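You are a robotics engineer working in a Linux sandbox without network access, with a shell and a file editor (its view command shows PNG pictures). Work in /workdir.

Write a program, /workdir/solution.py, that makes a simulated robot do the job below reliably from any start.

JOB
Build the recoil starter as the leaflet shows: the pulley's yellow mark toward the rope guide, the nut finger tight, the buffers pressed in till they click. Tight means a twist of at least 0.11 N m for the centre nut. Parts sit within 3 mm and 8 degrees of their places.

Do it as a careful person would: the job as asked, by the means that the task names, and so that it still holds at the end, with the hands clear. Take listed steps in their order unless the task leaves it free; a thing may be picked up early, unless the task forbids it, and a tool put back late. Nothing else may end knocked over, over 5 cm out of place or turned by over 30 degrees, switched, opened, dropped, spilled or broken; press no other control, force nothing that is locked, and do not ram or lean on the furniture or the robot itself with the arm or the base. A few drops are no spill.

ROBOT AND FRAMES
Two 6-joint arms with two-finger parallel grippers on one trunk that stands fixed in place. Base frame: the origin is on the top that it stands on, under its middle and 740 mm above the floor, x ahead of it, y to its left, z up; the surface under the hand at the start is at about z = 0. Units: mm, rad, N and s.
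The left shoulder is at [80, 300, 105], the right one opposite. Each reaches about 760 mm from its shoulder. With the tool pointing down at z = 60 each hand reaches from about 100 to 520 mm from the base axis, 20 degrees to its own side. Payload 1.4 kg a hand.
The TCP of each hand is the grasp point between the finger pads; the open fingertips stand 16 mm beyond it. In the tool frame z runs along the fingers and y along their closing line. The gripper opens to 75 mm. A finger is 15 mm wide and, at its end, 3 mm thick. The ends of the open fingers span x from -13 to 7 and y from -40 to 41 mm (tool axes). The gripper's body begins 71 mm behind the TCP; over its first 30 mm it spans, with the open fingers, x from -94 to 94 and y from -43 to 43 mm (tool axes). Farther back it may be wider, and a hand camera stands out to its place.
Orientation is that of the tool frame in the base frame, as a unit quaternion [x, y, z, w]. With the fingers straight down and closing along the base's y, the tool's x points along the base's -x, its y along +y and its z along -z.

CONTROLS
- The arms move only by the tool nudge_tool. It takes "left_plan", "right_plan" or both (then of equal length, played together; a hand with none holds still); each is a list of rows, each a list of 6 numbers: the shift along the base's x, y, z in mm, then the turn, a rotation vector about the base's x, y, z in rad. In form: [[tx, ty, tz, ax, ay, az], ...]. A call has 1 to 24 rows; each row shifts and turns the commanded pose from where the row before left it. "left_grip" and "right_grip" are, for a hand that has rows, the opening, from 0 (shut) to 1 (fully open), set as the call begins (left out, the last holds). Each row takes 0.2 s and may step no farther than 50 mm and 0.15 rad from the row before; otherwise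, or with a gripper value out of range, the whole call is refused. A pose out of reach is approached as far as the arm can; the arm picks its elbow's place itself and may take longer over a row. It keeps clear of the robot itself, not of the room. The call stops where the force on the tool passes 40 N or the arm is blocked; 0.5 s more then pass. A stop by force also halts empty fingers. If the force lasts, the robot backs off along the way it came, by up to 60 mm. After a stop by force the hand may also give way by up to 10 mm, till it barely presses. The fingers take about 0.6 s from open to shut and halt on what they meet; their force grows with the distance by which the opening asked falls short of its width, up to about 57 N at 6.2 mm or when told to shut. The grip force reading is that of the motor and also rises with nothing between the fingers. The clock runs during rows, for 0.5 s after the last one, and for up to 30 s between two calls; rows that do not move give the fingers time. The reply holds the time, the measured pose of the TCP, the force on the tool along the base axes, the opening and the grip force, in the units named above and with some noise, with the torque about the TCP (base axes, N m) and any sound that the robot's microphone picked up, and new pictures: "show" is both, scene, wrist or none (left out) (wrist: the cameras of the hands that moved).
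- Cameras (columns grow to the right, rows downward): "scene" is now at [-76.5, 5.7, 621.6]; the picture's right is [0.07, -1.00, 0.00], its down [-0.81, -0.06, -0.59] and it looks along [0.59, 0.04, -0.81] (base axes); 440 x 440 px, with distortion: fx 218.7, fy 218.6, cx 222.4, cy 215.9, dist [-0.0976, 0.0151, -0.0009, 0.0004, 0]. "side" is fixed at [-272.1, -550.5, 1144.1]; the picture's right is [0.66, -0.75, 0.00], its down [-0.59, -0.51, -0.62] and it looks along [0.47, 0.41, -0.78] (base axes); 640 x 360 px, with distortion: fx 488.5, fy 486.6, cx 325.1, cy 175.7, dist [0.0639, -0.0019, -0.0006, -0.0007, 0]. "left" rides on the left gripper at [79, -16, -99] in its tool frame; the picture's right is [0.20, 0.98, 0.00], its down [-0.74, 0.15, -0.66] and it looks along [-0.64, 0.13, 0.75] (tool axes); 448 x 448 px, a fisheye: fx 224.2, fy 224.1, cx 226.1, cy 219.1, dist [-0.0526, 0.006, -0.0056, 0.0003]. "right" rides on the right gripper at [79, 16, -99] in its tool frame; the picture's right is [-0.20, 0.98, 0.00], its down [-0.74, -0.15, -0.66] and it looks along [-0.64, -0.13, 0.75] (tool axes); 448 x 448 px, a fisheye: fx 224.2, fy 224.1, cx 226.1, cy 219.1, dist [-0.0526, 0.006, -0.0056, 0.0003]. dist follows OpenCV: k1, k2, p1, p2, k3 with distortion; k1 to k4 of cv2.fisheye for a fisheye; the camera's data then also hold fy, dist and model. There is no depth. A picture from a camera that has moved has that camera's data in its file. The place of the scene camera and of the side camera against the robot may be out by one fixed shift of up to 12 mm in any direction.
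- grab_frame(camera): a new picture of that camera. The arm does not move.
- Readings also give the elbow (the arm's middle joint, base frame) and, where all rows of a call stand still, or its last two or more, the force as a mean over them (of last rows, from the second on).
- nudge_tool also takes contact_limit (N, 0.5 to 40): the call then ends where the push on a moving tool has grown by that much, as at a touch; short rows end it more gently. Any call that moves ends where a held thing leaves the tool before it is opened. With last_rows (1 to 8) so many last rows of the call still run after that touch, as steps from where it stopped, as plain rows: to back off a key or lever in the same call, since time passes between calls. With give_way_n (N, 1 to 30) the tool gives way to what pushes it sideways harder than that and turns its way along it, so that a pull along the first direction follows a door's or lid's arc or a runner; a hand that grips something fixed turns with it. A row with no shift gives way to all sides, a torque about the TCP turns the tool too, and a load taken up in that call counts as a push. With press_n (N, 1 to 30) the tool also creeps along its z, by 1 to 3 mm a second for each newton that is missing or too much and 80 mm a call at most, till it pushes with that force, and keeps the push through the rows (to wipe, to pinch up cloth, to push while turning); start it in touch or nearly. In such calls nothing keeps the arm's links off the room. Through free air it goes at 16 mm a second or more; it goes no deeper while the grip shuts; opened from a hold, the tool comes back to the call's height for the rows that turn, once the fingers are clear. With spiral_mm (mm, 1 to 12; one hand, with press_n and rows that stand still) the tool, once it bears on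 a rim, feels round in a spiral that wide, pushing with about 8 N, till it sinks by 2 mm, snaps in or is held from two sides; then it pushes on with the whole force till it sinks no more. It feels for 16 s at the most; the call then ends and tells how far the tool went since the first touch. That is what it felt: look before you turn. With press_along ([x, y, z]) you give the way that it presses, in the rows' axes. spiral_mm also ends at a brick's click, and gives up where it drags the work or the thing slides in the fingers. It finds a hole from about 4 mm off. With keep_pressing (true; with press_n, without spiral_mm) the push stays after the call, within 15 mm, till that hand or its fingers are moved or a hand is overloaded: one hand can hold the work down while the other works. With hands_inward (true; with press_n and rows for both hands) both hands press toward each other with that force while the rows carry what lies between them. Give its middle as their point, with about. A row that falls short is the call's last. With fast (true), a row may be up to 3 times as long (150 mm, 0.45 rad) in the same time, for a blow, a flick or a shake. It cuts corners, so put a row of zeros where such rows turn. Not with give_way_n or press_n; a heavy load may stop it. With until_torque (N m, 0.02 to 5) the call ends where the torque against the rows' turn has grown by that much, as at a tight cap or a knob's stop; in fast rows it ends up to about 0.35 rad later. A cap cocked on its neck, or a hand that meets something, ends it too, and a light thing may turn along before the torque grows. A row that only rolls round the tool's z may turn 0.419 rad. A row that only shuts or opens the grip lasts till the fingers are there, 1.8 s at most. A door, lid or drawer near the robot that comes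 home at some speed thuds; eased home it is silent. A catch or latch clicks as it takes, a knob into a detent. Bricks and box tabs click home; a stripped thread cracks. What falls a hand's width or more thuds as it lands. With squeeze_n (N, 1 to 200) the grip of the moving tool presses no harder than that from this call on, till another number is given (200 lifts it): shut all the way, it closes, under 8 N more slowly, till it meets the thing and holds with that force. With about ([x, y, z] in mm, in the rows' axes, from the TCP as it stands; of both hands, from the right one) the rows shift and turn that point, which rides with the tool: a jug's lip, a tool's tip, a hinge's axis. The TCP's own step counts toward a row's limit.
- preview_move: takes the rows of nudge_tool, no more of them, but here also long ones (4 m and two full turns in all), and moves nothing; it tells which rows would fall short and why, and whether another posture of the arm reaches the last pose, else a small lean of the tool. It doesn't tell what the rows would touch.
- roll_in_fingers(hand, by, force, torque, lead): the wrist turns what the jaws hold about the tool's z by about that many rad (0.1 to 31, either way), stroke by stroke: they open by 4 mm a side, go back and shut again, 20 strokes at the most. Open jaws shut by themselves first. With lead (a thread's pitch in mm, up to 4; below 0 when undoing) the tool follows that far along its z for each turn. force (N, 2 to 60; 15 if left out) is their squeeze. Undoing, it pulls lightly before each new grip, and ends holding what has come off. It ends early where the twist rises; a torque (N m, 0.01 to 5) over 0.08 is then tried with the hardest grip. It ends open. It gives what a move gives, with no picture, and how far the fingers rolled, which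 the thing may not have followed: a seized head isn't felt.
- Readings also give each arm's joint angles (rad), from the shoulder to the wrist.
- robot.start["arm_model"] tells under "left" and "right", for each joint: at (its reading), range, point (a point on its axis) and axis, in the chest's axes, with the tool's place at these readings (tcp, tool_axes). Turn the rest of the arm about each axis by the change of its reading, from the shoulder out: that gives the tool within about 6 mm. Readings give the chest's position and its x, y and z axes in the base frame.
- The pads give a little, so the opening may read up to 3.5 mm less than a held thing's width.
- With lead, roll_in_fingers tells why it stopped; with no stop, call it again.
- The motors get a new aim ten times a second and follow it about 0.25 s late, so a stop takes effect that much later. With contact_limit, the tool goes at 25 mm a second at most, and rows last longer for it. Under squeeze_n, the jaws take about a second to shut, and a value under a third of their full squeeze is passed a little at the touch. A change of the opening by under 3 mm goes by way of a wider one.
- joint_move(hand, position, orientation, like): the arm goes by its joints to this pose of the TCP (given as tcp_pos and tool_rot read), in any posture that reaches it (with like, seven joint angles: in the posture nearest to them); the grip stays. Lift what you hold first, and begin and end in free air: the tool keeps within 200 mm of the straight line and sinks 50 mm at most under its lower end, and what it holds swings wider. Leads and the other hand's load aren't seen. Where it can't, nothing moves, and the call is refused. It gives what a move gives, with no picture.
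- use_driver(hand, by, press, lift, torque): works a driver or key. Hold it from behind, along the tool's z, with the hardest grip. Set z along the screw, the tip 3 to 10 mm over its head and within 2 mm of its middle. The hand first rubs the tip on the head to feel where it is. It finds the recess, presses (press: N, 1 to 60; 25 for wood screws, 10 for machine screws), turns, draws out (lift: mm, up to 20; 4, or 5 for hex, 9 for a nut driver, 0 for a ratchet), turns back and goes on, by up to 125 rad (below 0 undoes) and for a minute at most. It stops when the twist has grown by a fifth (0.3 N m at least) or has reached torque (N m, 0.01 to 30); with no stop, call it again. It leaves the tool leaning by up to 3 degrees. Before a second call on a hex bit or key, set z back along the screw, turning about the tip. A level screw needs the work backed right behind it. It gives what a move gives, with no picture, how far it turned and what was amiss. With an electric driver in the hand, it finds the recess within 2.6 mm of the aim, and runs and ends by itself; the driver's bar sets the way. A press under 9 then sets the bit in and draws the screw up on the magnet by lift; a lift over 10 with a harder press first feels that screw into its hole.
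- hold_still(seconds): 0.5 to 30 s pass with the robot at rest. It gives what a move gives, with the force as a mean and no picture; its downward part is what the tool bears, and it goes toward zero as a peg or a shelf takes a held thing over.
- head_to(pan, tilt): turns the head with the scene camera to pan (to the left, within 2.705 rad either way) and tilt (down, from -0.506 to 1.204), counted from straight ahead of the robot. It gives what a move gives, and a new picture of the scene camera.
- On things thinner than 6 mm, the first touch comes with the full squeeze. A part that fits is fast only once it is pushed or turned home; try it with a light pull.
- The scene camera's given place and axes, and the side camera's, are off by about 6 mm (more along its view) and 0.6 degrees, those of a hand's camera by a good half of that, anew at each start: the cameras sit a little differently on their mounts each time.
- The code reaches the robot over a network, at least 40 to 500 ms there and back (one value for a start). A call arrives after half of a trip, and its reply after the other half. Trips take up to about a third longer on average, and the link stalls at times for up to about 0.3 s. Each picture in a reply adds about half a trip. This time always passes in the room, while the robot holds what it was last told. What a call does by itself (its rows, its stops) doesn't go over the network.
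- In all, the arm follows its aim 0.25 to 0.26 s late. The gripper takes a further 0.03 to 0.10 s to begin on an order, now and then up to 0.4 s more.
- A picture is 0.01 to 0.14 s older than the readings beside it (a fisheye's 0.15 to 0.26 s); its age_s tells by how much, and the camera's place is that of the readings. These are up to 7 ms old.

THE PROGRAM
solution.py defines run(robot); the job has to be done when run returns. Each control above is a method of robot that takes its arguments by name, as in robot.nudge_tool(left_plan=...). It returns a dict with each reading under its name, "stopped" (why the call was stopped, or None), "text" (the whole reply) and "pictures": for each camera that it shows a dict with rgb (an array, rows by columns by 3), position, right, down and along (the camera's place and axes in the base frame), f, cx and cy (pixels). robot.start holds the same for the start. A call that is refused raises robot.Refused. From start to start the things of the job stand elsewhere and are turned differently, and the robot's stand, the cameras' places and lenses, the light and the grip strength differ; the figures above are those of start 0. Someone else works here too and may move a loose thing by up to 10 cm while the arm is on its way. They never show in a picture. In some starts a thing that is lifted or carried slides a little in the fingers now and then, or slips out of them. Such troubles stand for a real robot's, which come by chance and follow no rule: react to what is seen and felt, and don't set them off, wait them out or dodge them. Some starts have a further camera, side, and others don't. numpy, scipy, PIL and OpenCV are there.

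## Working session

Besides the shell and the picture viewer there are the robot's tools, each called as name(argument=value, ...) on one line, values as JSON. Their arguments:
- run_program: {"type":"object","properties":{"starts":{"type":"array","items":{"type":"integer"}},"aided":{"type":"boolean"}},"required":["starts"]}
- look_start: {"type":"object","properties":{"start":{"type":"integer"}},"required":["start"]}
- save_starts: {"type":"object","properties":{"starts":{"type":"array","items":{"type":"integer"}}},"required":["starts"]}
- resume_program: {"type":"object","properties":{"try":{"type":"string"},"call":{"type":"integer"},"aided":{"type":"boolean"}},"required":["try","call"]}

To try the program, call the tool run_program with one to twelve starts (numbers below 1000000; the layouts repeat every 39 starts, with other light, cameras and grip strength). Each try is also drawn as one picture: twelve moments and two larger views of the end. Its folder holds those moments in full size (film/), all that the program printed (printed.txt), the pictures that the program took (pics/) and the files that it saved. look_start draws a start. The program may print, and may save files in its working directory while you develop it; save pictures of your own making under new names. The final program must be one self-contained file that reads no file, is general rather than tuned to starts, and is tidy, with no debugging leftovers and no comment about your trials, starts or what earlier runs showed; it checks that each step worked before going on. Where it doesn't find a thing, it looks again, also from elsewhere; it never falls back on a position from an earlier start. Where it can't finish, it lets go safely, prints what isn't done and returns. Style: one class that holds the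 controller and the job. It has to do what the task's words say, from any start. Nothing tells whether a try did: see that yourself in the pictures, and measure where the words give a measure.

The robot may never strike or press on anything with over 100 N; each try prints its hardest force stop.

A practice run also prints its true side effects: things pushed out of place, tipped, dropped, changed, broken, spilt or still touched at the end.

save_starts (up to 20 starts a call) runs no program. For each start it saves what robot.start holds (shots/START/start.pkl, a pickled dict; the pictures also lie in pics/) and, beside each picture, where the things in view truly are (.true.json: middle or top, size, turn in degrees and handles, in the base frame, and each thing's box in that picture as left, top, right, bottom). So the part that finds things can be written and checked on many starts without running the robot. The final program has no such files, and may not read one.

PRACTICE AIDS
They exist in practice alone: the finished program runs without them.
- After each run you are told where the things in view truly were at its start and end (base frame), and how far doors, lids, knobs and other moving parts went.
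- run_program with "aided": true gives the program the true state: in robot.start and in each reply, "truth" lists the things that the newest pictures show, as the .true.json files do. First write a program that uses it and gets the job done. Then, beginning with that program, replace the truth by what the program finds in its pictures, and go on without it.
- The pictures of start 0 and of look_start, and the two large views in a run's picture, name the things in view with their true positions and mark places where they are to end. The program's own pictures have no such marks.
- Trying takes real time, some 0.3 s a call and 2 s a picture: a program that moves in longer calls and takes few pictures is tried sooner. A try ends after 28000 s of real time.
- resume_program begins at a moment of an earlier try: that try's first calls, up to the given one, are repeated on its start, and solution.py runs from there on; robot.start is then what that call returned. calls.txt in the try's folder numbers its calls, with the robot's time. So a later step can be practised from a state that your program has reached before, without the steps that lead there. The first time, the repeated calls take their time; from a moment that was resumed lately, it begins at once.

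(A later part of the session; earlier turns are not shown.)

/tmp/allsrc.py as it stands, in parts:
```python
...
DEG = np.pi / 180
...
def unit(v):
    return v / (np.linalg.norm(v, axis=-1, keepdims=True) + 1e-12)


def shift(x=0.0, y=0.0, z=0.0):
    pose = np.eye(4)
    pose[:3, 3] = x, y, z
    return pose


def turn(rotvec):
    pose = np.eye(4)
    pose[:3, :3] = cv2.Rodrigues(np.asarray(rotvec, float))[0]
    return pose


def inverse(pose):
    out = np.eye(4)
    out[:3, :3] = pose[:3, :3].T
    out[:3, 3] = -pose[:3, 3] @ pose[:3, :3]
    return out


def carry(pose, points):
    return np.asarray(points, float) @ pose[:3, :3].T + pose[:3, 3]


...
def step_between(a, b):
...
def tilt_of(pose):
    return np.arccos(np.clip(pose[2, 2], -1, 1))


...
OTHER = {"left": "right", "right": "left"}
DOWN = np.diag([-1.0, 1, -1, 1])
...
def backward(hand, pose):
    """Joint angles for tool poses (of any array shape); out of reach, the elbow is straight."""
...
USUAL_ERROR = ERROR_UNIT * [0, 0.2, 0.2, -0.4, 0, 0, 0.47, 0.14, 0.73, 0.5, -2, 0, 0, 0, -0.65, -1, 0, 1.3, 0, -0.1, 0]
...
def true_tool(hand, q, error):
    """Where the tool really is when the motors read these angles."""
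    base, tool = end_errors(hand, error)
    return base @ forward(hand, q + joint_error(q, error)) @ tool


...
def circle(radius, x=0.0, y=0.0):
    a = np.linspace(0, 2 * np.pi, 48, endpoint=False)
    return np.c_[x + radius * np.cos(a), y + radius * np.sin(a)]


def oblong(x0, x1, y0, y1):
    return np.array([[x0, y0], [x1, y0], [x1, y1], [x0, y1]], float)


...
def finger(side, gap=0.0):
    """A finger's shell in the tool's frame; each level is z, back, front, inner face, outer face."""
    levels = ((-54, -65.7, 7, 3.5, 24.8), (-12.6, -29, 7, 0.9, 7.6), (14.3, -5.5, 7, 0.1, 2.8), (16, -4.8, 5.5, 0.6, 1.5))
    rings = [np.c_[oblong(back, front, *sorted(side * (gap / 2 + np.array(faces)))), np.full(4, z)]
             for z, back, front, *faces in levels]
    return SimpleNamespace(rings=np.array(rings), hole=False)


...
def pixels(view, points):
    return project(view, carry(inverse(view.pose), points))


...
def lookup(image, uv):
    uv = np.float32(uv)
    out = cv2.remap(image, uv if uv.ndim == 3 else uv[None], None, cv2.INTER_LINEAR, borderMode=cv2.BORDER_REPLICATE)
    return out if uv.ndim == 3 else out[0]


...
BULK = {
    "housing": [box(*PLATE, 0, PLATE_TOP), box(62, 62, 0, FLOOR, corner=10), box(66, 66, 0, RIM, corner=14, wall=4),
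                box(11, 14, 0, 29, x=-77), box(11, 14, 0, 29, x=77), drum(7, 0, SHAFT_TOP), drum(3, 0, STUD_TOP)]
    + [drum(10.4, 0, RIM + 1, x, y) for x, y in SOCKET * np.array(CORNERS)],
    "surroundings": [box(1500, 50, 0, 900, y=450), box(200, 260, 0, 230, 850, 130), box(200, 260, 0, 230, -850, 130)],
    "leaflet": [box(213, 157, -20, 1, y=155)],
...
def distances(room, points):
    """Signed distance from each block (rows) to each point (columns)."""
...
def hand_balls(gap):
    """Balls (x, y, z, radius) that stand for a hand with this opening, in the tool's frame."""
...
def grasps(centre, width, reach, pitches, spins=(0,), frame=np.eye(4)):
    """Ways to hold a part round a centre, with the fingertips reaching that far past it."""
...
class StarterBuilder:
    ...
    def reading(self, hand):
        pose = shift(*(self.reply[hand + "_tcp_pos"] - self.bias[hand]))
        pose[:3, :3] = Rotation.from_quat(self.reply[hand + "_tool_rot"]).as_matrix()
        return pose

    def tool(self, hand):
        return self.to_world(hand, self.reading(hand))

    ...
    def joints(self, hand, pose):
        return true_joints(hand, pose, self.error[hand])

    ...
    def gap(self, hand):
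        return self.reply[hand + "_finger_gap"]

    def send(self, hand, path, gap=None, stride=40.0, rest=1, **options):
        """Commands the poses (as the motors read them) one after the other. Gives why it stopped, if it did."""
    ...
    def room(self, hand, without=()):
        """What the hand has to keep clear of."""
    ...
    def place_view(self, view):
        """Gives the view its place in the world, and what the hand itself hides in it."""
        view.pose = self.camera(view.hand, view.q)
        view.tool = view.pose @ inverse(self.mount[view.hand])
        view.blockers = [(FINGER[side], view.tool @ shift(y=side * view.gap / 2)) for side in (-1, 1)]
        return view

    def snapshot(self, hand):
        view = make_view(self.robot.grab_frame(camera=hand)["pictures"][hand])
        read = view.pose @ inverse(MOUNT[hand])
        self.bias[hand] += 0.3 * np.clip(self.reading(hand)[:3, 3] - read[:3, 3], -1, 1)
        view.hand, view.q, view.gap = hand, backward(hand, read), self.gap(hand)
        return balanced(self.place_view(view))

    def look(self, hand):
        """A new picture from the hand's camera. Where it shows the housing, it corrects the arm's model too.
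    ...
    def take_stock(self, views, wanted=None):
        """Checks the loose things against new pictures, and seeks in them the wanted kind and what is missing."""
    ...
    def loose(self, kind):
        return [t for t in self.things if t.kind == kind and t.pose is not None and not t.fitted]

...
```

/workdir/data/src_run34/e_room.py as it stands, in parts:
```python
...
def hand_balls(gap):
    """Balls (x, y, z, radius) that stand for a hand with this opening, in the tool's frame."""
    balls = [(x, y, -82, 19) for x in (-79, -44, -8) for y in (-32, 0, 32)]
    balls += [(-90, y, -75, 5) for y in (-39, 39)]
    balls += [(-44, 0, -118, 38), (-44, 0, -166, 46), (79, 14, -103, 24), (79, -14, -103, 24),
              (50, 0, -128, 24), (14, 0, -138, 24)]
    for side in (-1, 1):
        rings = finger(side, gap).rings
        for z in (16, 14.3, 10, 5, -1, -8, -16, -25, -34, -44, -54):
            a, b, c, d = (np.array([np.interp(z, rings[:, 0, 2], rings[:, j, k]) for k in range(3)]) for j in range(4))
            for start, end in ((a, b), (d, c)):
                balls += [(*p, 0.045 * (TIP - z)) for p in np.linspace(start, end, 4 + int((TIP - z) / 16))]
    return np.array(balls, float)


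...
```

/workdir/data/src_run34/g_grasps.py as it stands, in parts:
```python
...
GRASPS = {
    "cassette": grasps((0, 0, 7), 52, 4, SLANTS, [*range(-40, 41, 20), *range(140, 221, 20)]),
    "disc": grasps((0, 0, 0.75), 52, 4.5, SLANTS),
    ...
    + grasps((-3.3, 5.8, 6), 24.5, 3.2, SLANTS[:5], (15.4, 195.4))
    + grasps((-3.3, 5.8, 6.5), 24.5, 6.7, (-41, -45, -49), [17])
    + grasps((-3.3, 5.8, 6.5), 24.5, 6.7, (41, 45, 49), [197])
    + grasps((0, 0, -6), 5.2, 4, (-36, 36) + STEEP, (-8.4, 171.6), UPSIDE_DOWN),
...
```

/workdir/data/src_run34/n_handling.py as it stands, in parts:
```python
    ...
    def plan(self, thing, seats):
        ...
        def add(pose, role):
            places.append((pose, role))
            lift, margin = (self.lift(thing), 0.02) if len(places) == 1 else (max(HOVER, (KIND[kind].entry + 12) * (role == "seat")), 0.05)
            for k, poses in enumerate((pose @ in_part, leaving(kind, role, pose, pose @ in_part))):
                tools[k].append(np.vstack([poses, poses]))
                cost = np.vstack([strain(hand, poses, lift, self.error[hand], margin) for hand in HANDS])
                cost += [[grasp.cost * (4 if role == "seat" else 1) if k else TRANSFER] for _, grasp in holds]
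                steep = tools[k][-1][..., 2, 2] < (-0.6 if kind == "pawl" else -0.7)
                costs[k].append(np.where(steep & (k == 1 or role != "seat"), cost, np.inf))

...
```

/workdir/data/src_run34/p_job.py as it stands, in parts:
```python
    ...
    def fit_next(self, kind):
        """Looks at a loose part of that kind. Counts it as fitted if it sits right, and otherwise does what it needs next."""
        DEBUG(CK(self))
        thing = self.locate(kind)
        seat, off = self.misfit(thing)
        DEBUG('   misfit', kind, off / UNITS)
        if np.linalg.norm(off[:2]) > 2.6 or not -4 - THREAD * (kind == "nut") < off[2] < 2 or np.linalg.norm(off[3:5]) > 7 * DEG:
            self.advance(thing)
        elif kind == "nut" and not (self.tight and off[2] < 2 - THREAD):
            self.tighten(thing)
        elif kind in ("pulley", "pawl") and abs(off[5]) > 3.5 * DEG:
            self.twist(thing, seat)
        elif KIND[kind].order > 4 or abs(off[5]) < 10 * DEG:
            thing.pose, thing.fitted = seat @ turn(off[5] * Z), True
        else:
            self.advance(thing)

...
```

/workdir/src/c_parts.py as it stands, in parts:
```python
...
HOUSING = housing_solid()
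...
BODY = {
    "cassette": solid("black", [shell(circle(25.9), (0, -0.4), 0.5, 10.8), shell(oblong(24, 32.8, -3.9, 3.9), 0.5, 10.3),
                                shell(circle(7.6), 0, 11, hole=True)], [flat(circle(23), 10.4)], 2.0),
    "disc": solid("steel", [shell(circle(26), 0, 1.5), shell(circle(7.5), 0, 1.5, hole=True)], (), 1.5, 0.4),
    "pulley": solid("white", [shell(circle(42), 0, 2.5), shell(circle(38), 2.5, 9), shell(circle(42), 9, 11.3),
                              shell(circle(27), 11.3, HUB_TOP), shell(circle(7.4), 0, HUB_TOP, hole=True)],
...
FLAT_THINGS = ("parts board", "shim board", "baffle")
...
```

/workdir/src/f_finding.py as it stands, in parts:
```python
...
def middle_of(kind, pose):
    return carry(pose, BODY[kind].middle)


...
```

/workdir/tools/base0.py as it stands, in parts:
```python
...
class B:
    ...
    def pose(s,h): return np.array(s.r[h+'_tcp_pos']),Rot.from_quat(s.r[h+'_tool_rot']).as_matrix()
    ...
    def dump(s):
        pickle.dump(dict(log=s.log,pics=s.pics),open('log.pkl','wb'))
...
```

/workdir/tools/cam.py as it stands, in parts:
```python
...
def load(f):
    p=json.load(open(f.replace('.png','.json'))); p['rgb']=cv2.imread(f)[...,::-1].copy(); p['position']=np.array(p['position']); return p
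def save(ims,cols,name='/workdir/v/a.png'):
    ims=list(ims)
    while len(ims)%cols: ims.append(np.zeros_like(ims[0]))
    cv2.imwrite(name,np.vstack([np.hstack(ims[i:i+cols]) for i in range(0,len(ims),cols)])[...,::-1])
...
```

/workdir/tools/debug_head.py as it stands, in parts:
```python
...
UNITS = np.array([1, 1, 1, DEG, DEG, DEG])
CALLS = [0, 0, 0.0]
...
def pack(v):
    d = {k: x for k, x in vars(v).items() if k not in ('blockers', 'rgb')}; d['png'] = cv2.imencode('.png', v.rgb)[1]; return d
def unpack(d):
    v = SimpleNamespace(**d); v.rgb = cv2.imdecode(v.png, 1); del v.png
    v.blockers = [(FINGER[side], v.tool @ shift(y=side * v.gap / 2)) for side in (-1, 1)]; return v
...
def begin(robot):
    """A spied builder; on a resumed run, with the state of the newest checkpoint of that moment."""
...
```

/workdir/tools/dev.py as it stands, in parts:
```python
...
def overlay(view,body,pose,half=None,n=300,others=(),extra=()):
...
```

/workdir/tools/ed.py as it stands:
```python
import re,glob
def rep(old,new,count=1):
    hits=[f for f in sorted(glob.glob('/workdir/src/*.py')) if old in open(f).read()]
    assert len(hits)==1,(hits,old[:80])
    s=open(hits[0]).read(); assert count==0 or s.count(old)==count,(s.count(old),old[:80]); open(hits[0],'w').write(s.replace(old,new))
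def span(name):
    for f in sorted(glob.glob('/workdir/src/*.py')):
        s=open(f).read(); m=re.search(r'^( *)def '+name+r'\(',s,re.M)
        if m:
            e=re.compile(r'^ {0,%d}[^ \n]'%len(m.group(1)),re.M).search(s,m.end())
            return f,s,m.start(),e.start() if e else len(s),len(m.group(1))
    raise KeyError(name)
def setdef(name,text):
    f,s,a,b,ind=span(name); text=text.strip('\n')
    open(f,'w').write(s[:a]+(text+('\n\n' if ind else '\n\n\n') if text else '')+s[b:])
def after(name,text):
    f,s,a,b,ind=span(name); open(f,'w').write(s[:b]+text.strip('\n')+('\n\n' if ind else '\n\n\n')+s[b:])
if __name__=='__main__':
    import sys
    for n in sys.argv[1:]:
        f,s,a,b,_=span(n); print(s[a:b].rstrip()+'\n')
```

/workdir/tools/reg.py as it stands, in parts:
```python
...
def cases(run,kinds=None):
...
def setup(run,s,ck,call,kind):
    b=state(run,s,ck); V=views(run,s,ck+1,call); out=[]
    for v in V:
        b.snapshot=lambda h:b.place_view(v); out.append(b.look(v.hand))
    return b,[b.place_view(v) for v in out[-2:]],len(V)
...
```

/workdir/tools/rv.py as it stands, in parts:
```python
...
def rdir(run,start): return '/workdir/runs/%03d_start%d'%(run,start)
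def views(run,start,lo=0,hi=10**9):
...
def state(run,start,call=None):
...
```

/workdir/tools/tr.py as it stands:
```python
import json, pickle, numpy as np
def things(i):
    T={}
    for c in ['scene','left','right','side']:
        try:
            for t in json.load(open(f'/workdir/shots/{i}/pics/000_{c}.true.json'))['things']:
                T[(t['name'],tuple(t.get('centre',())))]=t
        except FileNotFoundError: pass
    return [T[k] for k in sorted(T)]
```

```bash
cd /workdir && cat > v/e.py <<'E'
from ed import *
rep('oblong(24, 32.8, -3.9, 3.9), 0.5, 10.3)','oblong(24, 32.6, -3.6, 3.6), 0.5, 10.8)')
rep('"cassette": grasps((0, 0, 7), 52, 4,','"cassette": grasps((0, 0, 8), 52, 3.5,')
rep('abs(off[5]) < 10 * DEG','abs(off[5]) < 6.5 * DEG')
E
./py v/e.py; cat rw; ./rw 34 0 left 292 301 | cut -c1-200;./rw 34 0 right 292 301 | cut -c1-200; W=170 ./lg 34 0 280 | grep -v '] pulley\|lower\|CK' | head -12
```

```text
#!/bin/bash
# ./rw RUN START hand from to
python3 - "$@" <<'P'
import sys,re
r,s,h,a,b=sys.argv[1:6]
for blk in open('/workdir/runs/%03d_start%s/raw.txt'%(int(r),s)).read().split('# ')[1:]:
    L=blk.strip().split('\n'); n=int(L[0].split()[0])
    if int(a)<=n<=int(b):
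        o='right' if h=='left' else 'left'
        print(' '.join(l for l in L if not re.match(r'(%s_|chest|head|time_s|.*_joint|.*_elbow|.*tool_rot)'%o,l)).replace(h+'_','').replace('nudge_tool ','').replace(', ',',')[:330])
P
292 {'right_plan': ([-103.64,-30.79,1.34,0.07,-0.03,-0.94],11)} tcp_pos: [125.5,402.5,156.7] wrist_force: [0.1,-0.8,0.2] torque: [-0.02,0.0,-0.01] finger_gap: 75.2 grip_force: 0.1 right joints allow a
293 {'plan': ([202.72,-105.37,6.58,0.22,0.54,-1.8],24),'grip': 0.4866666666666667} tcp_pos: [326.6,297.9,164.2] wrist_force: [0.8,-0.4,1.5] torque: [-0.02,-0.02,0.06] finger_gap: 36.7 grip_force: 0.0 
294 {'plan': ([-48.0,-335.73,-97.7,0.57,-0.04,-1.34],24),'grip': 0.4866666666666667} tcp_pos: [280.7,-38.6,67.8] wrist_force: [-0.3,0.1,0.6] torque: [-0.02,0.01,-0.01] finger_gap: 36.7 grip_force: 0.1
295 grab_frame {'camera': 'left'} taken
296 {'plan': ([1.09,2.7,-11.7,0.0,0.0,0.03],4)} tcp_pos: [280.7,-35.7,55.4] wrist_force: [-0.1,1.9,0.4] torque: [0.05,0.03,0.01] finger_gap: 36.7 grip_force: 0.0 left joints allow a turn about the too
297 {'plan': ([0.74,-0.23,-6.64,0.0,-0.0,-0.0],3)} tcp_pos: [280.9,-35.8,49.4] wrist_force: [-0.3,0.7,-0.6] torque: [0.01,0.0,-0.04] finger_gap: 36.7 grip_force: 0.0 left joints allow a turn about the
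298 {'plan': ([-0.09,-0.08,-8.0,0.0,-0.0,-0.0],3)} tcp_pos: [280.8,-35.7,47.4] wrist_force: [-0.9,-0.5,3.7] torque: [-0.4,0.24,-0.09] finger_gap: 36.7 grip_force: 0.0 left joints allow a turn about th
299 {'plan': ([0.67,-0.18,-6.5,0.0,0.0,0.0],3)} tcp_pos: [281.0,-35.7,47.2] wrist_force: [-1.2,0.1,4.7] torque: [-0.49,0.34,-0.15] finger_gap: 36.4 grip_force: 0.0 left joints allow a turn about the t
300 {'plan': ([0.51,-0.21,-6.31,0.0,0.0,0.0],3)} tcp_pos: [281.2,-36.3,47.0] wrist_force: [-0.8,1.1,7.3] torque: [-0.63,0.45,-0.23] finger_gap: 36.4 grip_force: 0.1 left joints allow a turn about the 
301 {'plan': ([0.0,0.0,0.0,0.0,0.0,0.0],3),'grip': 0.48533333333333334} tcp_pos: [281.3,-36.3,47.0] wrist_force: [-1.2,0.9,6.5] mean force: [-1.15,0.48,6.73] torque: [-0.6,0.44,-0.19] finger_gap: 36.4
292 {'plan': ([-103.64,-30.79,1.34,0.07,-0.03,-0.94],11)} tcp_pos: [125.8,-406.0,159.0] wrist_force: [0.4,0.5,-0.3] torque: [-0.01,-0.04,0.0] finger_gap: 74.7 grip_force: 0.0 right joints allow a turn
293 {'left_plan': ([202.72,-105.37,6.58,0.22,0.54,-1.8],24),'left_grip': 0.4866666666666667} tcp_pos: [125.7,-406.0,158.9] wrist_force: [1.4,0.5,0.5] torque: [0.02,0.0,-0.03] finger_gap: 74.7 grip_for
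294 {'left_plan': ([-48.0,-335.73,-97.7,0.57,-0.04,-1.34],24),'left_grip': 0.4866666666666667} tcp_pos: [125.7,-406.0,158.9] wrist_force: [-0.2,-0.3,0.4] torque: [0.02,0.0,0.01] finger_gap: 74.7 grip_
295 grab_frame {'camera': 'left'} taken
296 {'left_plan': ([1.09,2.7,-11.7,0.0,0.0,0.03],4)} tcp_pos: [125.7,-406.0,158.9] wrist_force: [-0.3,0.0,-0.3] torque: [0.01,0.0,0.0] finger_gap: 74.7 grip_force: 0.0 left joints allow a turn about t
297 {'left_plan': ([0.74,-0.23,-6.64,0.0,-0.0,-0.0],3)} tcp_pos: [125.7,-406.0,158.9] wrist_force: [-0.5,0.3,-0.1] torque: [0.0,-0.04,0.0] finger_gap: 74.7 grip_force: 0.0 left joints allow a turn abo
298 {'left_plan': ([-0.09,-0.08,-8.0,0.0,-0.0,-0.0],3)} tcp_pos: [125.7,-406.0,158.8] wrist_force: [-0.7,-1.3,0.0] torque: [0.03,0.01,-0.01] finger_gap: 74.7 grip_force: 0.0 left joints allow a turn a
299 {'left_plan': ([0.67,-0.18,-6.5,0.0,0.0,0.0],3)} tcp_pos: [125.7,-406.0,158.8] wrist_force: [-0.1,-0.8,0.0] torque: [-0.03,-0.02,0.02] finger_gap: 74.7 grip_force: 0.0 left joints allow a turn abo
300 {'left_plan': ([0.51,-0.21,-6.31,0.0,0.0,0.0],3)} tcp_pos: [125.7,-406.0,158.8] wrist_force: [0.3,0.5,-0.4] torque: [0.05,-0.02,0.03] finger_gap: 74.7 grip_force: 0.2 left joints allow a turn abou
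301 {'left_plan': ([0.0,0.0,0.0,0.0,0.0,0.0],3),'left_grip': 0.48533333333333334} tcp_pos: [125.6,-406.0,158.8] wrist_force: [0.6,-0.5,0.5] mean force: [0.41,0.16,0.09] torque: [-0.03,0.0,0.04] finger
[c290] located pawl 0.56 [291.91 -39.46 22.73] tilt 90.06 [([278,-36,22],-45,90),([115,10,4],92,90)]
[c290] misfit pawl [-57.4 -97.72 -35.42 87.22 -31.54 -41.4 ]
[c290] plan pawl 7.20 [('l',0,'b',21,[-17,39,-51],36.5),('l',1,'s',21,[39,-32,-33],36.5)]
[c295] hover 0.50 95 [ 0.96 2.41 0.01 -0.02 0.01 1.75]
[c300] TROUBLE something is in the hand's way
[c311] located pawl 0.58 [291.84 -39.44 22.83] tilt 90.02 [([278,-36,22],-45,90),([115,10,4],92,90)]
[c311] misfit pawl [-57.33 -97.69 -35.3 87.04 -31.95 -41.51]
[c311] plan pawl 7.20 [('l',0,'b',21,[-17,39,-51],36.5),('l',1,'s',21,[39,-32,-33],36.5)]
[c316] hover 0.50 95 [ 0.39 1.46 0.01 -0.03 0.01 1.49]
[c321] TROUBLE something is in the hand's way
[c332] located pawl 0.54 [291.55 -39.04 22.49] tilt 89.76 [([278,-36,22],-45,90),([115,10,4],92,90)]
[c332] misfit pawl [-57.27 -97.46 -35.66 87.73 -29.77 -42.97]
```

```bash
cd /workdir && cat > tools/at.py <<'E'
# ./py tools/at.py RUN START hand call : where the hand was and what was nearest
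from rv import *
import re
def raw(run,start,call):
    for blk in open(rdir(run,start)+'/raw.txt').read().split('# ')[1:]:
        if int(blk.split()[0])==call: return {m[1]:np.array(eval(m[2])) for m in re.finditer(r'^(\w[\w ]*): (\[.*\]|[-\d.]+)$',blk,re.M)}
def names(b,hand,without=()):
    N=['bench']+['pole']*2+['armbase']*4+['clutter']*len(b.clutter)+(['otherhand'] if hand and b.working!=OTHER[hand] else [])
    N+=['housing%d'%k for k in range(len(BULK['housing']))]+['surr']*3+['leaflet']*len(b.leaflet)
    return N+[t.kind for t in b.things if t.pose is not None and not any(t is o for o in without) for _ in BULK[t.kind]]
def at(run,start,hand,call):
    b=state(run,start,call); b.reply={**b.reply,**raw(run,start,call)}; T=b.tool(hand); B=hand_balls(round(float(b.gap(hand))))
    D=distances(b.room(None),carry(T,B[:,:3]))-B[:,3]; N=names(b,None)
    print('tcp',T[:3,3],'slant %.0f'%(np.arccos(-T[2,2])/DEG),'q',b.joints(hand,T),[(N[k],round(D[k].min(),1),B[D[k].argmin()].round().tolist()) for k in D.min(1).argsort()[:4]])
    F,M=b.reply[hand+'_wrist_force'],b.reply[hand+'_torque']*1000; r=np.cross(F,M)/(F@F)
    print(' line of force in tool',[(T[:3,:3].T@(r+s*unit(F))).round() for s in(-30,0,30)],'corners',carry(T,[[-94,-43,-71],[-94,43,-71]]).round())
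    return b,T
if __name__=='__main__': at(int(sys.argv[1]),int(sys.argv[2]),sys.argv[3],int(sys.argv[4]))
E
./py tools/at.py 34 0 left 300 | sed 's/array//g;s/np.float64//g'; grep -a 'plan pawl' runs/034_start27/log.txt | cut -c1-100 | sed -n '2p;9p'; for a in "27 right 232" "27 left 232" "27 right 419" "27 left 419"; do ./py tools/at.py 34 $a| sed 's/array//g;s/np.float64//g'; done; ./py -c "
from tr import *
for s in (0,27): print([(t['name'][-8:],t['centre'],t['yaw']) for t in things(s) if 'board' in t['name'] or 'baffle' in t['name']])"
```

```text
tcp [280.53 -46.9   34.55] slant 42 q [ 1.32  0.91  1.14  1.45  2.27 -0.83] [('housing0', (5.5), [2.0, -19.0, 16.0, 0.0]), ('pawl', (6.4), [-1.0, -18.0, 14.0, 0.0]), ('pawl', (6.8), [-6.0, 18.0, 14.0, 0.0]), ('pawl', (9.2), [-1.0, 18.0, 14.0, 0.0])]
 line of force in tool [([-99.,  17., -50.]), ([-78.,  16., -73.]), ([-58.,  16., -95.])] corners [[ 168. -101.   20.]
 [ 229. -161.   34.]]
[c220 p53 t452] plan pawl 6.90 [('r', 0, 'b', 20, [-12, 44, -60], 36.5), ('r', 1, 's', 20, [22, 40, 
[c384 p82 t789] plan pawl 12.90 [('r', 0, 'b', 17, [15, 43, -112], 36.5), ('r', 60, 'l', 17, [45, -9
tcp [423.56   0.62  31.88] slant 45 q [0.4  0.99 1.04 1.27 0.79 1.03] [('baffle', (6.0), [-79.0, -32.0, -82.0, 19.0]), ('pawl', (6.3), [-1.0, -19.0, 14.0, 0.0]), ('housing0', (6.5), [6.0, -19.0, 16.0, 0.0]), ('pawl', (7.8), [-1.0, 19.0, 14.0, 0.0])]
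 line of force in tool [([-96., -46., -45.]), ([-79., -40., -68.]), ([-61., -33., -92.])] corners [[ 476. -111.   10.]
 [ 537.  -52.   24.]]
tcp [132.33 413.33 161.06] slant 17 q [-0.96 -0.6   2.09  1.42  1.59  0.03] [('armbase', (51.5), [79.0, -14.0, -103.0, 24.0]), ('armbase', (122.8), [6.0, 38.0, 16.0, 0.0]), ('bench', (143.9), [6.0, -39.0, 16.0, 0.0]), ('guide', (161.4), [7.0, -40.0, 14.0, 0.0])]
 line of force in tool [([18., 42.,  8.]), ([30., 14., 11.]), ([ 42., -13.,  14.])] corners [[206. 447. 257.]
 [134. 494. 257.]]
tcp [ 132.87 -415.86  160.53] slant 18 q [-1.14 -0.64  2.08  1.36  1.55 -0.16] [('armbase', (50.7), [79.0, 14.0, -103.0, 24.0]), ('clutter', (101.6), [-1.0, 39.0, 16.0, 0.0]), ('surr', (102.8), [-79.0, 0.0, -82.0, 19.0]), ('armbase', (122.9), [6.0, -38.0, 16.0, 0.0])]
 line of force in tool [([ 24., -23., -21.]), ([24.,  3., -7.]), ([24., 30.,  7.])] corners [[ 134. -496.  257.]
 [ 206. -449.  256.]]
tcp [276.44   7.1   35.48] slant 42 q [ 1.27  0.81  1.35  1.43  2.18 -0.73] [('buffer', (4.5), [-48.0, -35.0, -34.0, 2.0]), ('pawl', (5.1), [-6.0, 19.0, 14.0, 0.0]), ('housing0', (6.8), [-5.0, 19.0, 16.0, 0.0]), ('pawl', (8.3), [-1.0, 19.0, 16.0, 0.0])]
 line of force in tool [([-91.,  30., -53.]), ([-72.,  21., -74.]), ([-53.,  12., -95.])] corners [[ 176.  -66.   21.]
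 [ 246. -114.   34.]]
[('r baffle', [439.0, -154.0, 8.0], -81.0), ('im board', [292.0, 203.0, 9.0], -60.0), ('ts board', [249.0, -227.0, 12.0], -95.0)]
[('r baffle', [439.0, -198.0, 13.0], 10.0), ('im board', [259.0, 254.0, 9.0], -125.0)]
```

```bash
cd /workdir && cat > v/t.py <<'E'
from rv import *
for s in (0,1,6,7,10,12,16,21,27,31,34):
    out=[]
    for c in (0,200,10000):
        b=state(34,s,c); out.append(' '.join(t.kind[:5] for t in b.things if t.pose is None))
    b=state(34,s,0); print(s,out,[(t.kind[:5],carry(inverse(b.housing),middle_of(t.kind,t.pose)).round().tolist(),round(tilt_of(t.pose)/DEG),round(float(t.score),2)) for t in b.things if t.kind in FLAT_THINGS and t.pose is not None])
E
./py v/t.py; ls runs/034_start0/film; ./py -c "
from PIL import Image
import glob
I=[Image.open(sorted(glob.glob('runs/034_start%d/film/*'%s))[-k]) for s in (0,27) for k in (1,2)]; print([i.size for i in I])"
```

```text
0 ['', '', ''] [('baffl', [194.0, 99.0, 7.0], 0, 0.72), ('shim ', [-163.0, -48.0, 7.0], 0, 0.47), ('parts', [268.0, -91.0, 8.0], 0, 0.69)]
1 ['bush', 'bush', 'bush'] [('baffl', [196.0, 97.0, 7.0], 0, 0.64), ('shim ', [-194.0, -110.0, 8.0], 0, 0.37), ('parts', [225.0, -65.0, 8.0], 0, 0.82)]
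6 ['', '', ''] [('baffl', [181.0, 80.0, 7.0], 0, 0.76), ('shim ', [-123.0, -178.0, 8.0], 0, 0.45), ('parts', [225.0, -65.0, 9.0], 0, 0.87)]
7 ['', '', ''] [('baffl', [316.0, 126.0, 8.0], 0, 0.74), ('shim ', [-153.0, -25.0, 8.0], 0, 0.48), ('parts', [223.0, -111.0, 9.0], 0, 0.76)]
10 ['pawl bush nut baffl buffe parts', 'guide', ''] [('shim ', [-163.0, -92.0, 8.0], 0, 0.41)]
12 ['', '', ''] [('baffl', [264.0, 83.0, 8.0], 0, 0.77), ('shim ', [-198.0, -72.0, 8.0], 1, 0.46), ('parts', [225.0, -65.0, 8.0], 0, 0.78)]
16 ['', '', 'bush nut'] [('baffl', [298.0, 110.0, 7.0], 0, 0.79), ('shim ', [-174.0, -76.0, 8.0], 0, 0.44), ('parts', [225.0, -65.0, 8.0], 0, 0.81)]
21 ['', 'retai', ''] [('baffl', [268.0, 173.0, 8.0], 0, 0.72), ('shim ', [-156.0, -16.0, 8.0], 1, 0.42), ('parts', [225.0, -66.0, 8.0], 0, 0.74)]
27 ['', 'bush', 'bush'] [('baffl', [288.0, 99.0, 13.0], 5, 0.67), ('shim ', [-164.0, -81.0, 7.0], 0, 0.47), ('parts', [236.0, -76.0, 8.0], 0, 0.79)]
31 ['', '', ''] [('baffl', [245.0, 104.0, 8.0], 0, 0.56), ('shim ', [-74.0, -164.0, 9.0], 0, 0.4), ('parts', [225.0, -65.0, 8.0], 0, 0.63)]
34 ['', 'bush', 'bush'] [('baffl', [211.0, 113.0, 7.0], 0, 0.71), ('shim ', [-117.0, -171.0, 8.0], 0, 0.45), ('parts', [225.0, -64.0, 9.0], 0, 0.79)]
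00_0s.png
01_26s.png
02_70s.png
03_93s.png
04_137s.png
05_210s.png
06_295s.png
07_371s.png
08_517s.png
09_646s.png
10_843s.png
11_903s.png
[(640, 400), (640, 400), (640, 400), (640, 400)]
```

```bash
cd /workdir && grep -a "TROUBLE" runs/034_start0/log.txt runs/034_start27/log.txt | cut -c1-60; ls runs/034_start27/film; ./py -c "
from PIL import Image
import glob, numpy as np
I=[np.array(Image.open(f).convert('RGB')) for f in ['runs/034_start0/film/09_646s.png','runs/034_start0/film/10_843s.png']]; Image.fromarray(np.hstack(I)).save('v/a.png')"
```

```text
runs/034_start0/log.txt:[c205 p50 t444] TROUBLE the fingers 
runs/034_start0/log.txt:[c300 p69 t643] TROUBLE something is
runs/034_start0/log.txt:[c321 p72 t704] TROUBLE something is
runs/034_start0/log.txt:[c343 p75 t769] TROUBLE something is
runs/034_start0/log.txt:[c363 p78 t826] TROUBLE something is
runs/034_start0/log.txt:[c383 p81 t886] TROUBLE something is
runs/034_start27/log.txt:[c232 p54 t481] TROUBLE something i
runs/034_start27/log.txt:[c247 p57 t513] TROUBLE something i
runs/034_start27/log.txt:[c262 p60 t543] TROUBLE something i
runs/034_start27/log.txt:[c419 p87 t871] TROUBLE something i
runs/034_start27/log.txt:[c483 p102 t1002] TROUBLE something
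runs/034_start27/log.txt:[c511 p106 t1059] TROUBLE something
00_0s.png
01_37s.png
02_67s.png
03_107s.png
04_183s.png
05_259s.png
06_326s.png
07_460s.png
08_642s.png
09_853s.png
10_955s.png
11_1077s.png
```

View /workdir/v/a.png

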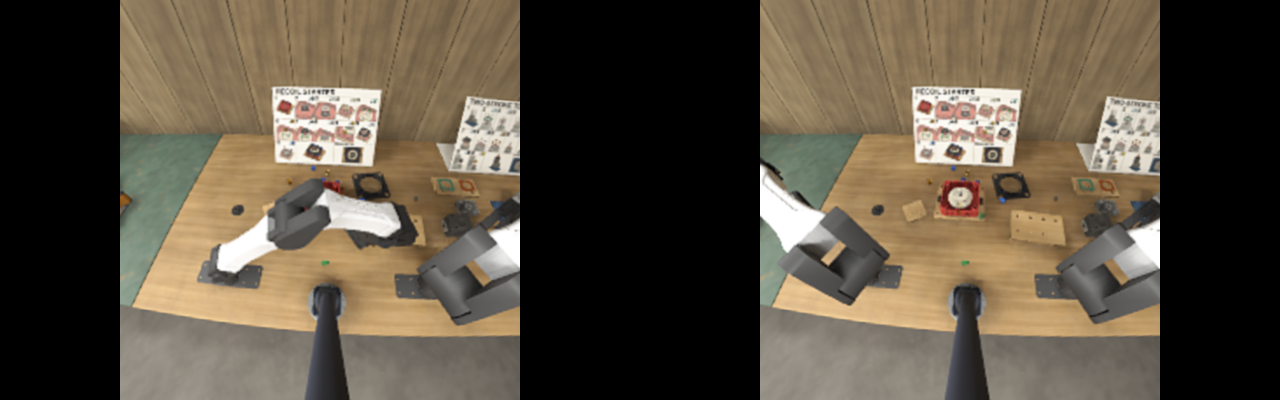

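```bash
cd /workdir && cat > mains/shape.py <<'E'
def run(robot):
    R, b, resumed = begin(robot)
    L = shift(330, 60, 150) @ turn(-np.pi/2*Z) @ turn(-40*DEG*Y) @ DOWN
    b.send('right', [shift(z=60) @ b.command['right']]); b.send('left', [shift(z=60) @ b.command['left']])
    b.send('left', [L])
    for roll, gap in ((0, 75), (0, 36), (1.57, 36), (1.57, 75), (-1.57, 36)):
        P = shift(300, -170, 110) @ turn(roll*Z) @ DOWN @ shift(44)
        b.send('right', [P], gap, rest=4)
        v = b.snapshot('left'); pickle.dump((pack(v), b.reading('right'), gap), open('shape_%d.pkl' % CALLS[0], 'wb'))
E
./py -c "
from dev import *
print(backward('left',shift(330, 60, 150) @ turn(-np.pi/2*Z) @ turn(-40*DEG*Y) @ DOWN))
for r in (0,1.57,-1.57): print(backward('right',shift(300, -170, 110) @ turn(r*Z) @ DOWN @ shift(44)))"; ./build mains/shape.py
```

```text
[ 0.55  0.06  1.73  0.93  0.99 -0.89]
[0.5  0.01 1.88 1.26 1.57 0.5 ]
[ 0.5   0.01  1.88  1.26  1.57 -1.07]
[0.5  0.01 1.88 1.26 1.57 2.07]
2050 solution.py
```

run_program(starts=[0], aided=true)

```text
start 0: the program ran to its end; ended at 24 s after 14 calls; force stops 0; side effects: none; picture: runs/035_start0/film.png
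truly, at the start (base frame, mm): spring cassette middle [176.0, 130.0, 6.0], turned -106.0 degrees; spring cover disc middle [292.0, 203.0, 19.0], turned -60.0 degrees; rope pulley middle [407.0, 304.0, 13.0], turned 180.0 degrees; pawl middle [208.0, 5.0, 4.0], turned -99.0 degrees; pawl middle [173.0, -7.0, 4.0], turned 96.0 degrees; friction bush middle [490.0, 20.0, 5.0], turned 124.0 degrees; pawl retainer middle [290.0, 344.0, 6.0], turned 61.0 degrees; rope guide middle [432.0, 173.0, 9.0], turned -143.0 degrees; air baffle middle [439.0, -154.0, 8.0], turned -81.0 degrees; centre nut middle [380.0, -323.0, 6.0], turned -130.0 degrees; corner buffer middle [443.0, 36.0, 11.0], turned 110.0 degrees; corner buffer middle [359.0, -116.0, 9.0], turned -29.0 degrees; corner buffer middle [508.0, 82.0, 11.0], turned 66.0 degrees; corner buffer middle [433.0, -21.0, 11.0], turned 104.0 degrees; shim board middle [292.0, 203.0, 9.0], turned -60.0 degrees; starter parts board middle [249.0, -227.0, 12.0], turned -95.0 degrees
truly, at the end (base frame, mm): spring cassette middle [176.0, 130.0, 6.0], turned -106.0 degrees; spring cover disc middle [292.0, 203.0, 19.0], turned -60.0 degrees; rope pulley middle [407.0, 304.0, 13.0], turned 180.0 degrees; pawl middle [208.0, 5.0, 4.0], turned -99.0 degrees; pawl middle [173.0, -7.0, 4.0], turned 96.0 degrees; friction bush middle [490.0, 20.0, 5.0], turned 124.0 degrees; pawl retainer middle [290.0, 344.0, 6.0], turned 61.0 degrees; rope guide middle [432.0, 173.0, 9.0], turned -143.0 degrees; air baffle middle [439.0, -154.0, 8.0], turned -81.0 degrees; centre nut middle [380.0, -323.0, 6.0], turned -130.0 degrees; corner buffer middle [443.0, 36.0, 11.0], turned 110.0 degrees; corner buffer middle [359.0, -116.0, 9.0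], turned -29.0 degrees; corner buffer middle [508.0, 82.0, 11.0], turned 66.0 degrees; corner buffer middle [433.0, -21.0, 11.0], turned 104.0 degrees; starter parts board middle [249.0, -227.0, 12.0], turned -95.0 degrees; shim board middle [292.0, 203.0, 9.0], turned -60.0 degrees
```

```bash
cd /workdir && cat > v/t.py <<'E'
from dev import *
from PIL import Image
ims=[]
for f in sorted(glob.glob('runs/035_start0/shape_*'),key=lambda p:int(p.split('_')[-1][:-4]))[1:4]:
    d,T,gap=pickle.load(open(f,'rb')); v=unpack(d); T=true_tool('right',backward('right',T),USUAL_ERROR)
    a,z=np.meshgrid(np.arange(-130,110,.5),np.arange(-200,40,.5)); k=len(ims)
    P=np.stack([a,0*a+20,z],-1) if k==0 else np.stack([0*a-60,a,z],-1)
    im=np.ascontiguousarray((255*(lookup(v.rgb,pixels(v,carry(T,P)))/255.)**.6).astype(np.uint8))
    for x,y,zz,r in hand_balls(gap): cv2.circle(im,(int(((y if k else x)+130)*2),int((zz+200)*2)),max(1,int(2*r)),(0,255,255),1)
    ims.append(im)
Image.fromarray(np.hstack(ims)).save('v/a.png')
E
./py v/t.py
```

```text
(no output)
```

View /workdir/v/a.png

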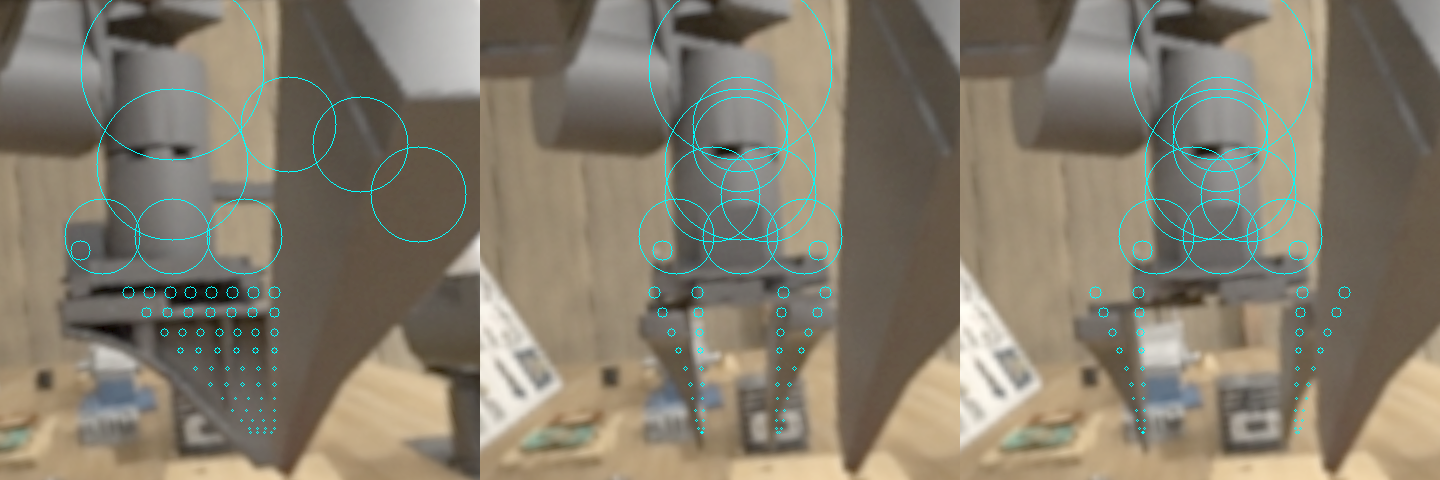

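```bash
cd /workdir && cat > v/e.py <<'E'
from ed import *
rep('''        rings = finger(side, gap).rings
''','''        rings = finger(side, gap).rings
        balls += [(x, side * (gap / 2 + y), z, 4) for x, z in ((-50, -37), (-60, -44), (-72, -49), (-82, -52), (-91, -55))
                  for y in (7, 15, -0.45 * z)]
''')
rep('6.7, (-41, -45, -49), [17])','6.7, (-38, -41, -45), [17])')
rep('6.7, (41, 45, 49), [197])','6.7, (53, 57, 61), [197])')
rep('(-0.6 if kind == "pawl" else -0.7)','(-0.45 if kind == "pawl" else -0.7)')
E
./py v/e.py; W=170 ./lg 34 10 215 | grep -v '] pulley\|lower\|CK' | head -22; grep -a 'c24[0-6] .* housing' runs/034_start10/log.txt
cat > v/t.py <<'E'
from reg import *
b,V,n=setup(34,10,236,241,'pawl') if 0 else (None,None,None)
for c in cases(34,['pawl']):
    if c[1]==10 and 230<c[3]<246: b,V,n=setup(*c)
b.take_stock(V,'pawl'); t=min(b.loose('pawl'),key=lambda t:-t.pose[2,3]); v=views(34,10,243,246)[-1]; b.snapshot=lambda h:b.place_view(v); v=b.look(v.hand)
print(step_between(t.pose,v.drift@t.pose)/UNITS)
Image.fromarray(np.hstack([overlay(w,BODY['pawl'],t.pose,half=35,n=300) for w in V+[v]]+[overlay(v,HOUSING,b.housing,half=200,n=300)])).save('v/a.png')
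E
./py v/t.py
```

```text
[c215] located pawl 0.60 [137.49 133.33 4.27] tilt 82.61 [([148,132,4],146,90),([182,52,4],178,90)]
[c215] misfit pawl [-147.77 12.75 -53.45 -80.82 23.3 -33.44]
[c215] plan pawl 10.50 [('l',0,'b',0,[-7,5,26],20),('l',9,'l',0,[0,0,-77],20),('r',9,'l',20,[-15,44,-57],36.5),('r',1,'s',20,[31,35,44],36.5)]
[c218] hover 0.57 90 [ 0.24 1.07 -0.01 -0.02 0.05 0.6 ]
[c223] gripped 8.00 38.10 [-0.45 -0.37 0.16 -0.12 -0.09 0.1 ]
[c227] in hand 0.63 74 [-0.09 0.13 -0.02 0.62 0.49 0.02] gap 7.90
[c242] located pawl 0.68 [345.31 62.17 21.96] tilt 89.94 [([354,59,22],55,90),([182,52,4],178,90)]
[c242] misfit pawl [ 67.95 -56.86 -36.24 -58.74 91.37 -99.91]
[c242] plan pawl 6.60 [('r',0,'b',20,[-15,44,-56],36.5),('r',1,'s',20,[30,35,45],36.5)]
[c246] hover 0.31 85 [-5.38 2.47 0.02 0.01 0.01 -0.28]
[c246] TROUBLE the pawl is no longer in its place
[c256] located pawl 0.65 [345.03 61.4 21.78] tilt 89.85 [([354,59,22],55,90),([182,52,4],178,90)]
[c256] misfit pawl [ 67.52 -58.18 -36.39 -57.16 92.41 -100.29]
[c256] plan pawl 6.70 [('r',0,'b',20,[-14,44,-58],36.5),('r',1,'s',20,[30,35,45],36.5)]
[c261] hover 0.28 80 [-5.01 2.75 0.01 0.01 0.01 0.13]
[c261] TROUBLE the pawl is no longer in its place
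[c270] located pawl 0.69 [344.64 61.52 22.12] tilt 89.84 [([354,59,22],55,90),([182,52,4],178,90)]
[c270] misfit pawl [ 67.16 -58.06 -36.04 -57.28 92.16 -99.99]
[c270] plan pawl 6.60 [('r',0,'b',20,[-15,44,-57],36.5),('r',1,'s',20,[30,35,45],36.5)]
[c275] hover 0.31 83 [-4.49 2.29 0.01 0.01 0.02 -0.69]
[c275] TROUBLE the pawl is no longer in its place
[c285] located pawl 0.69 [344.91 62.19 23.18] tilt 89.86 [([354,59,22],55,90),([182,52,4],178,90)]
[c242 p56 t489]   housing left 0.46 398 [0.05 0.25 0.5  0.09 0.02 0.06]
[c246 p57 t505]   housing right 0.21 363 [-0.51 -1.71 -3.43  0.19 -1.11 -0.45]
[0. 0. 0. 0. 0. 0.]
```

View /workdir/v/a.png

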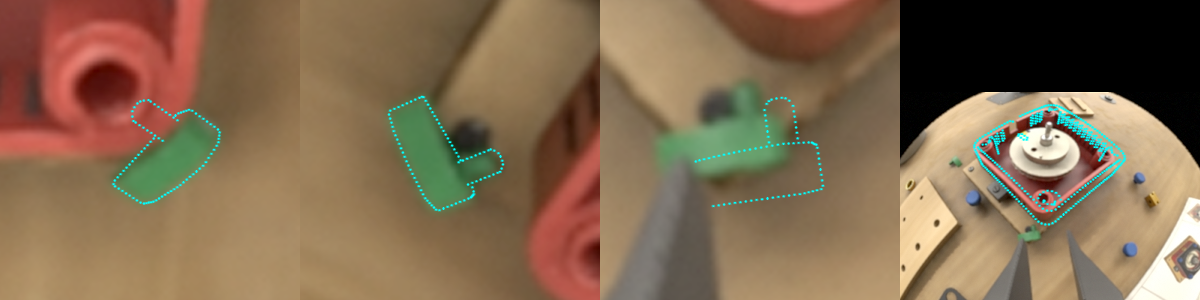

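```bash
cd /workdir && grep -a 'housing right\|mount' runs/034_start10/log.txt | sed 's/  */ /g' | cut -c1-110 | head -32; grep -a 'mount' runs/034_start*/log.txt | sed 's/  */ /g; s/runs.034_//; s/.log.txt.*mount//' | cut -c1-50 | paste - - -
```

```text
[c21 p8 t47] mount left 0.78 [-3.28 0.78 -1.52 0.05 -0.01 0.01]
[c42 p16 t93] housing right 0.22 417 [35.66 90.7 9.66 13.39 -0.73 0.88]
[c44 p17 t96] housing right 0.32 383 [ 1.56 63.02 32.16 6.41 -6.36 -2.21]
[c47 p18 t103] housing right 0.46 375 [ 8.09 -4.86 0.84 2.27 -0.19 -0.29]
[c49 p19 t107] housing right 0.38 462 [ 0.2 3.29 2.48 -0.16 -0.31 0.39]
[c51 p20 t110] housing right 0.39 360 [ 4.42 6.26 7.17 1.5 -0.75 -0.29]
[c53 p21 t114] housing right 0.44 377 [-10.52 -43.13 -34.53 -8.34 1.23 -0.04]
[c55 p22 t117] housing right 0.37 394 [-5.19 7.34 7.9 0.99 -0.63 -0.34]
[c55 p22 t117] mount right 0.76 [-4.12 -1.26 4.47 0.09 -0.01 -0.07]
[c58 p23 t125] housing right 0.13 523 [ 0.36 0.17 -0.15 -0.21 -0.18 0.02]
[c60 p24 t129] housing right 0.00 0 [0. 0. 0. 0. 0. 0.]
[c62 p25 t131] housing right 0.00 0 [0. 0. 0. 0. 0. 0.]
[c65 p26 t139] housing right 0.12 235 [ 2.52 -1.22 -0.67 -0.05 0.18 -0.16]
[c67 p27 t141] housing right 0.17 494 [ 2.25 2.38 5.1 -0.89 0.27 -0.06]
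[c69 p28 t146] housing right 0.10 202 [ 1.12 -0.04 -0.42 0.05 0.05 0.16]
[c71 p29 t147] housing right 0.12 380 [ 0.25 -1.25 -1.79 -0.23 0.03 -0.21]
[c246 p57 t505] housing right 0.21 363 [-0.51 -1.71 -3.43 0.19 -1.11 -0.45]
[c261 p60 t549] housing right 0.21 354 [-0.4 -1.57 -3.96 0.21 -1.39 -0.27]
[c275 p63 t588] housing right 0.21 356 [-0.26 -1.94 -3.69 0.19 -1.33 -0.29]
[c289 p66 t627] housing right 0.21 355 [-0.57 -1.83 -3.47 0.12 -1.33 -0.37]
[c303 p69 t667] housing right 0.20 359 [-0.57 -1.67 -3.82 0.3 -1.29 -0.49]
[c317 p72 t707] housing right 0.12 366 [-0.24 -1.01 -2.31 0.1 -0.34 -0.47]
start0 left 0.77 [ 3.43 -3.07 -1.89 -0.01 0.02 0.0	start0 right 0.71 [-4.76 -3.93 7.52 0.15 0.01 -0.0	start1 right 0.75 [-0.42 -1.85 1.39 -0.17 0.02 0.0
start1 left 0.73 [ 5.3 -1.03 -0.69 0.12 -0.1 -0.05	start10 left 0.78 [-3.28 0.78 -1.52 0.05 -0.01 0.0	start10 right 0.76 [-4.12 -1.26 4.47 0.09 -0.01 -0
start12 left 0.74 [ 1.18 0.25 3.56 -0.09 -0.02 0.0	start12 right 0.67 [ 0.69 -2.42 5.58 0.37 0.05 -0.	start16 right 0.72 [-4.76 0.48 4.87 0.28 -0.01 -0.
start16 left 0.77 [-4.45 -1.17 -1.02 -0.17 -0.02 0	start21 left 0.74 [ 2.17 -0.84 -3.7 -0.08 -0.14 0.	start21 right 0.82 [ 0.09 1.98 -5.74 0.12 0.06 -0.
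start27 left 0.75 [-3.37 -3.31 1.7 0.09 0.04 -0.07	start27 right 0.74 [ 1.6 4.38 -0.04 -0.07 0.04 0.0	start3 left 0.79 [ 4.05 -2.82 -4.12 0.02 -0. 0. ]
start31 left 0.69 [ 2.34 2.83 2.65 -0.06 -0.03 0.0	start31 right 0.77 [ 3.39 -3.03 -2.04 -0.04 -0.02 	start34 right 0.80 [ 1.93 -2.07 -2.85 0.02 -0.03 0
start34 left 0.76 [ 3.01 -5.35 -2.66 0.18 -0.05 -0	start6 right 0.67 [ 0.42 4.58 2.26 0.12 0.06 -0.08	start6 left 0.77 [ 2.48 -3.44 -4.05 0.07 -0.12 -0.
start7 right 0.76 [ 1.93 -2.89 -1.23 0.02 0.03 0. 	start7 left 0.73 [ 2.4 1.3 3.85 -0.03 -0.05 0.02]	
```

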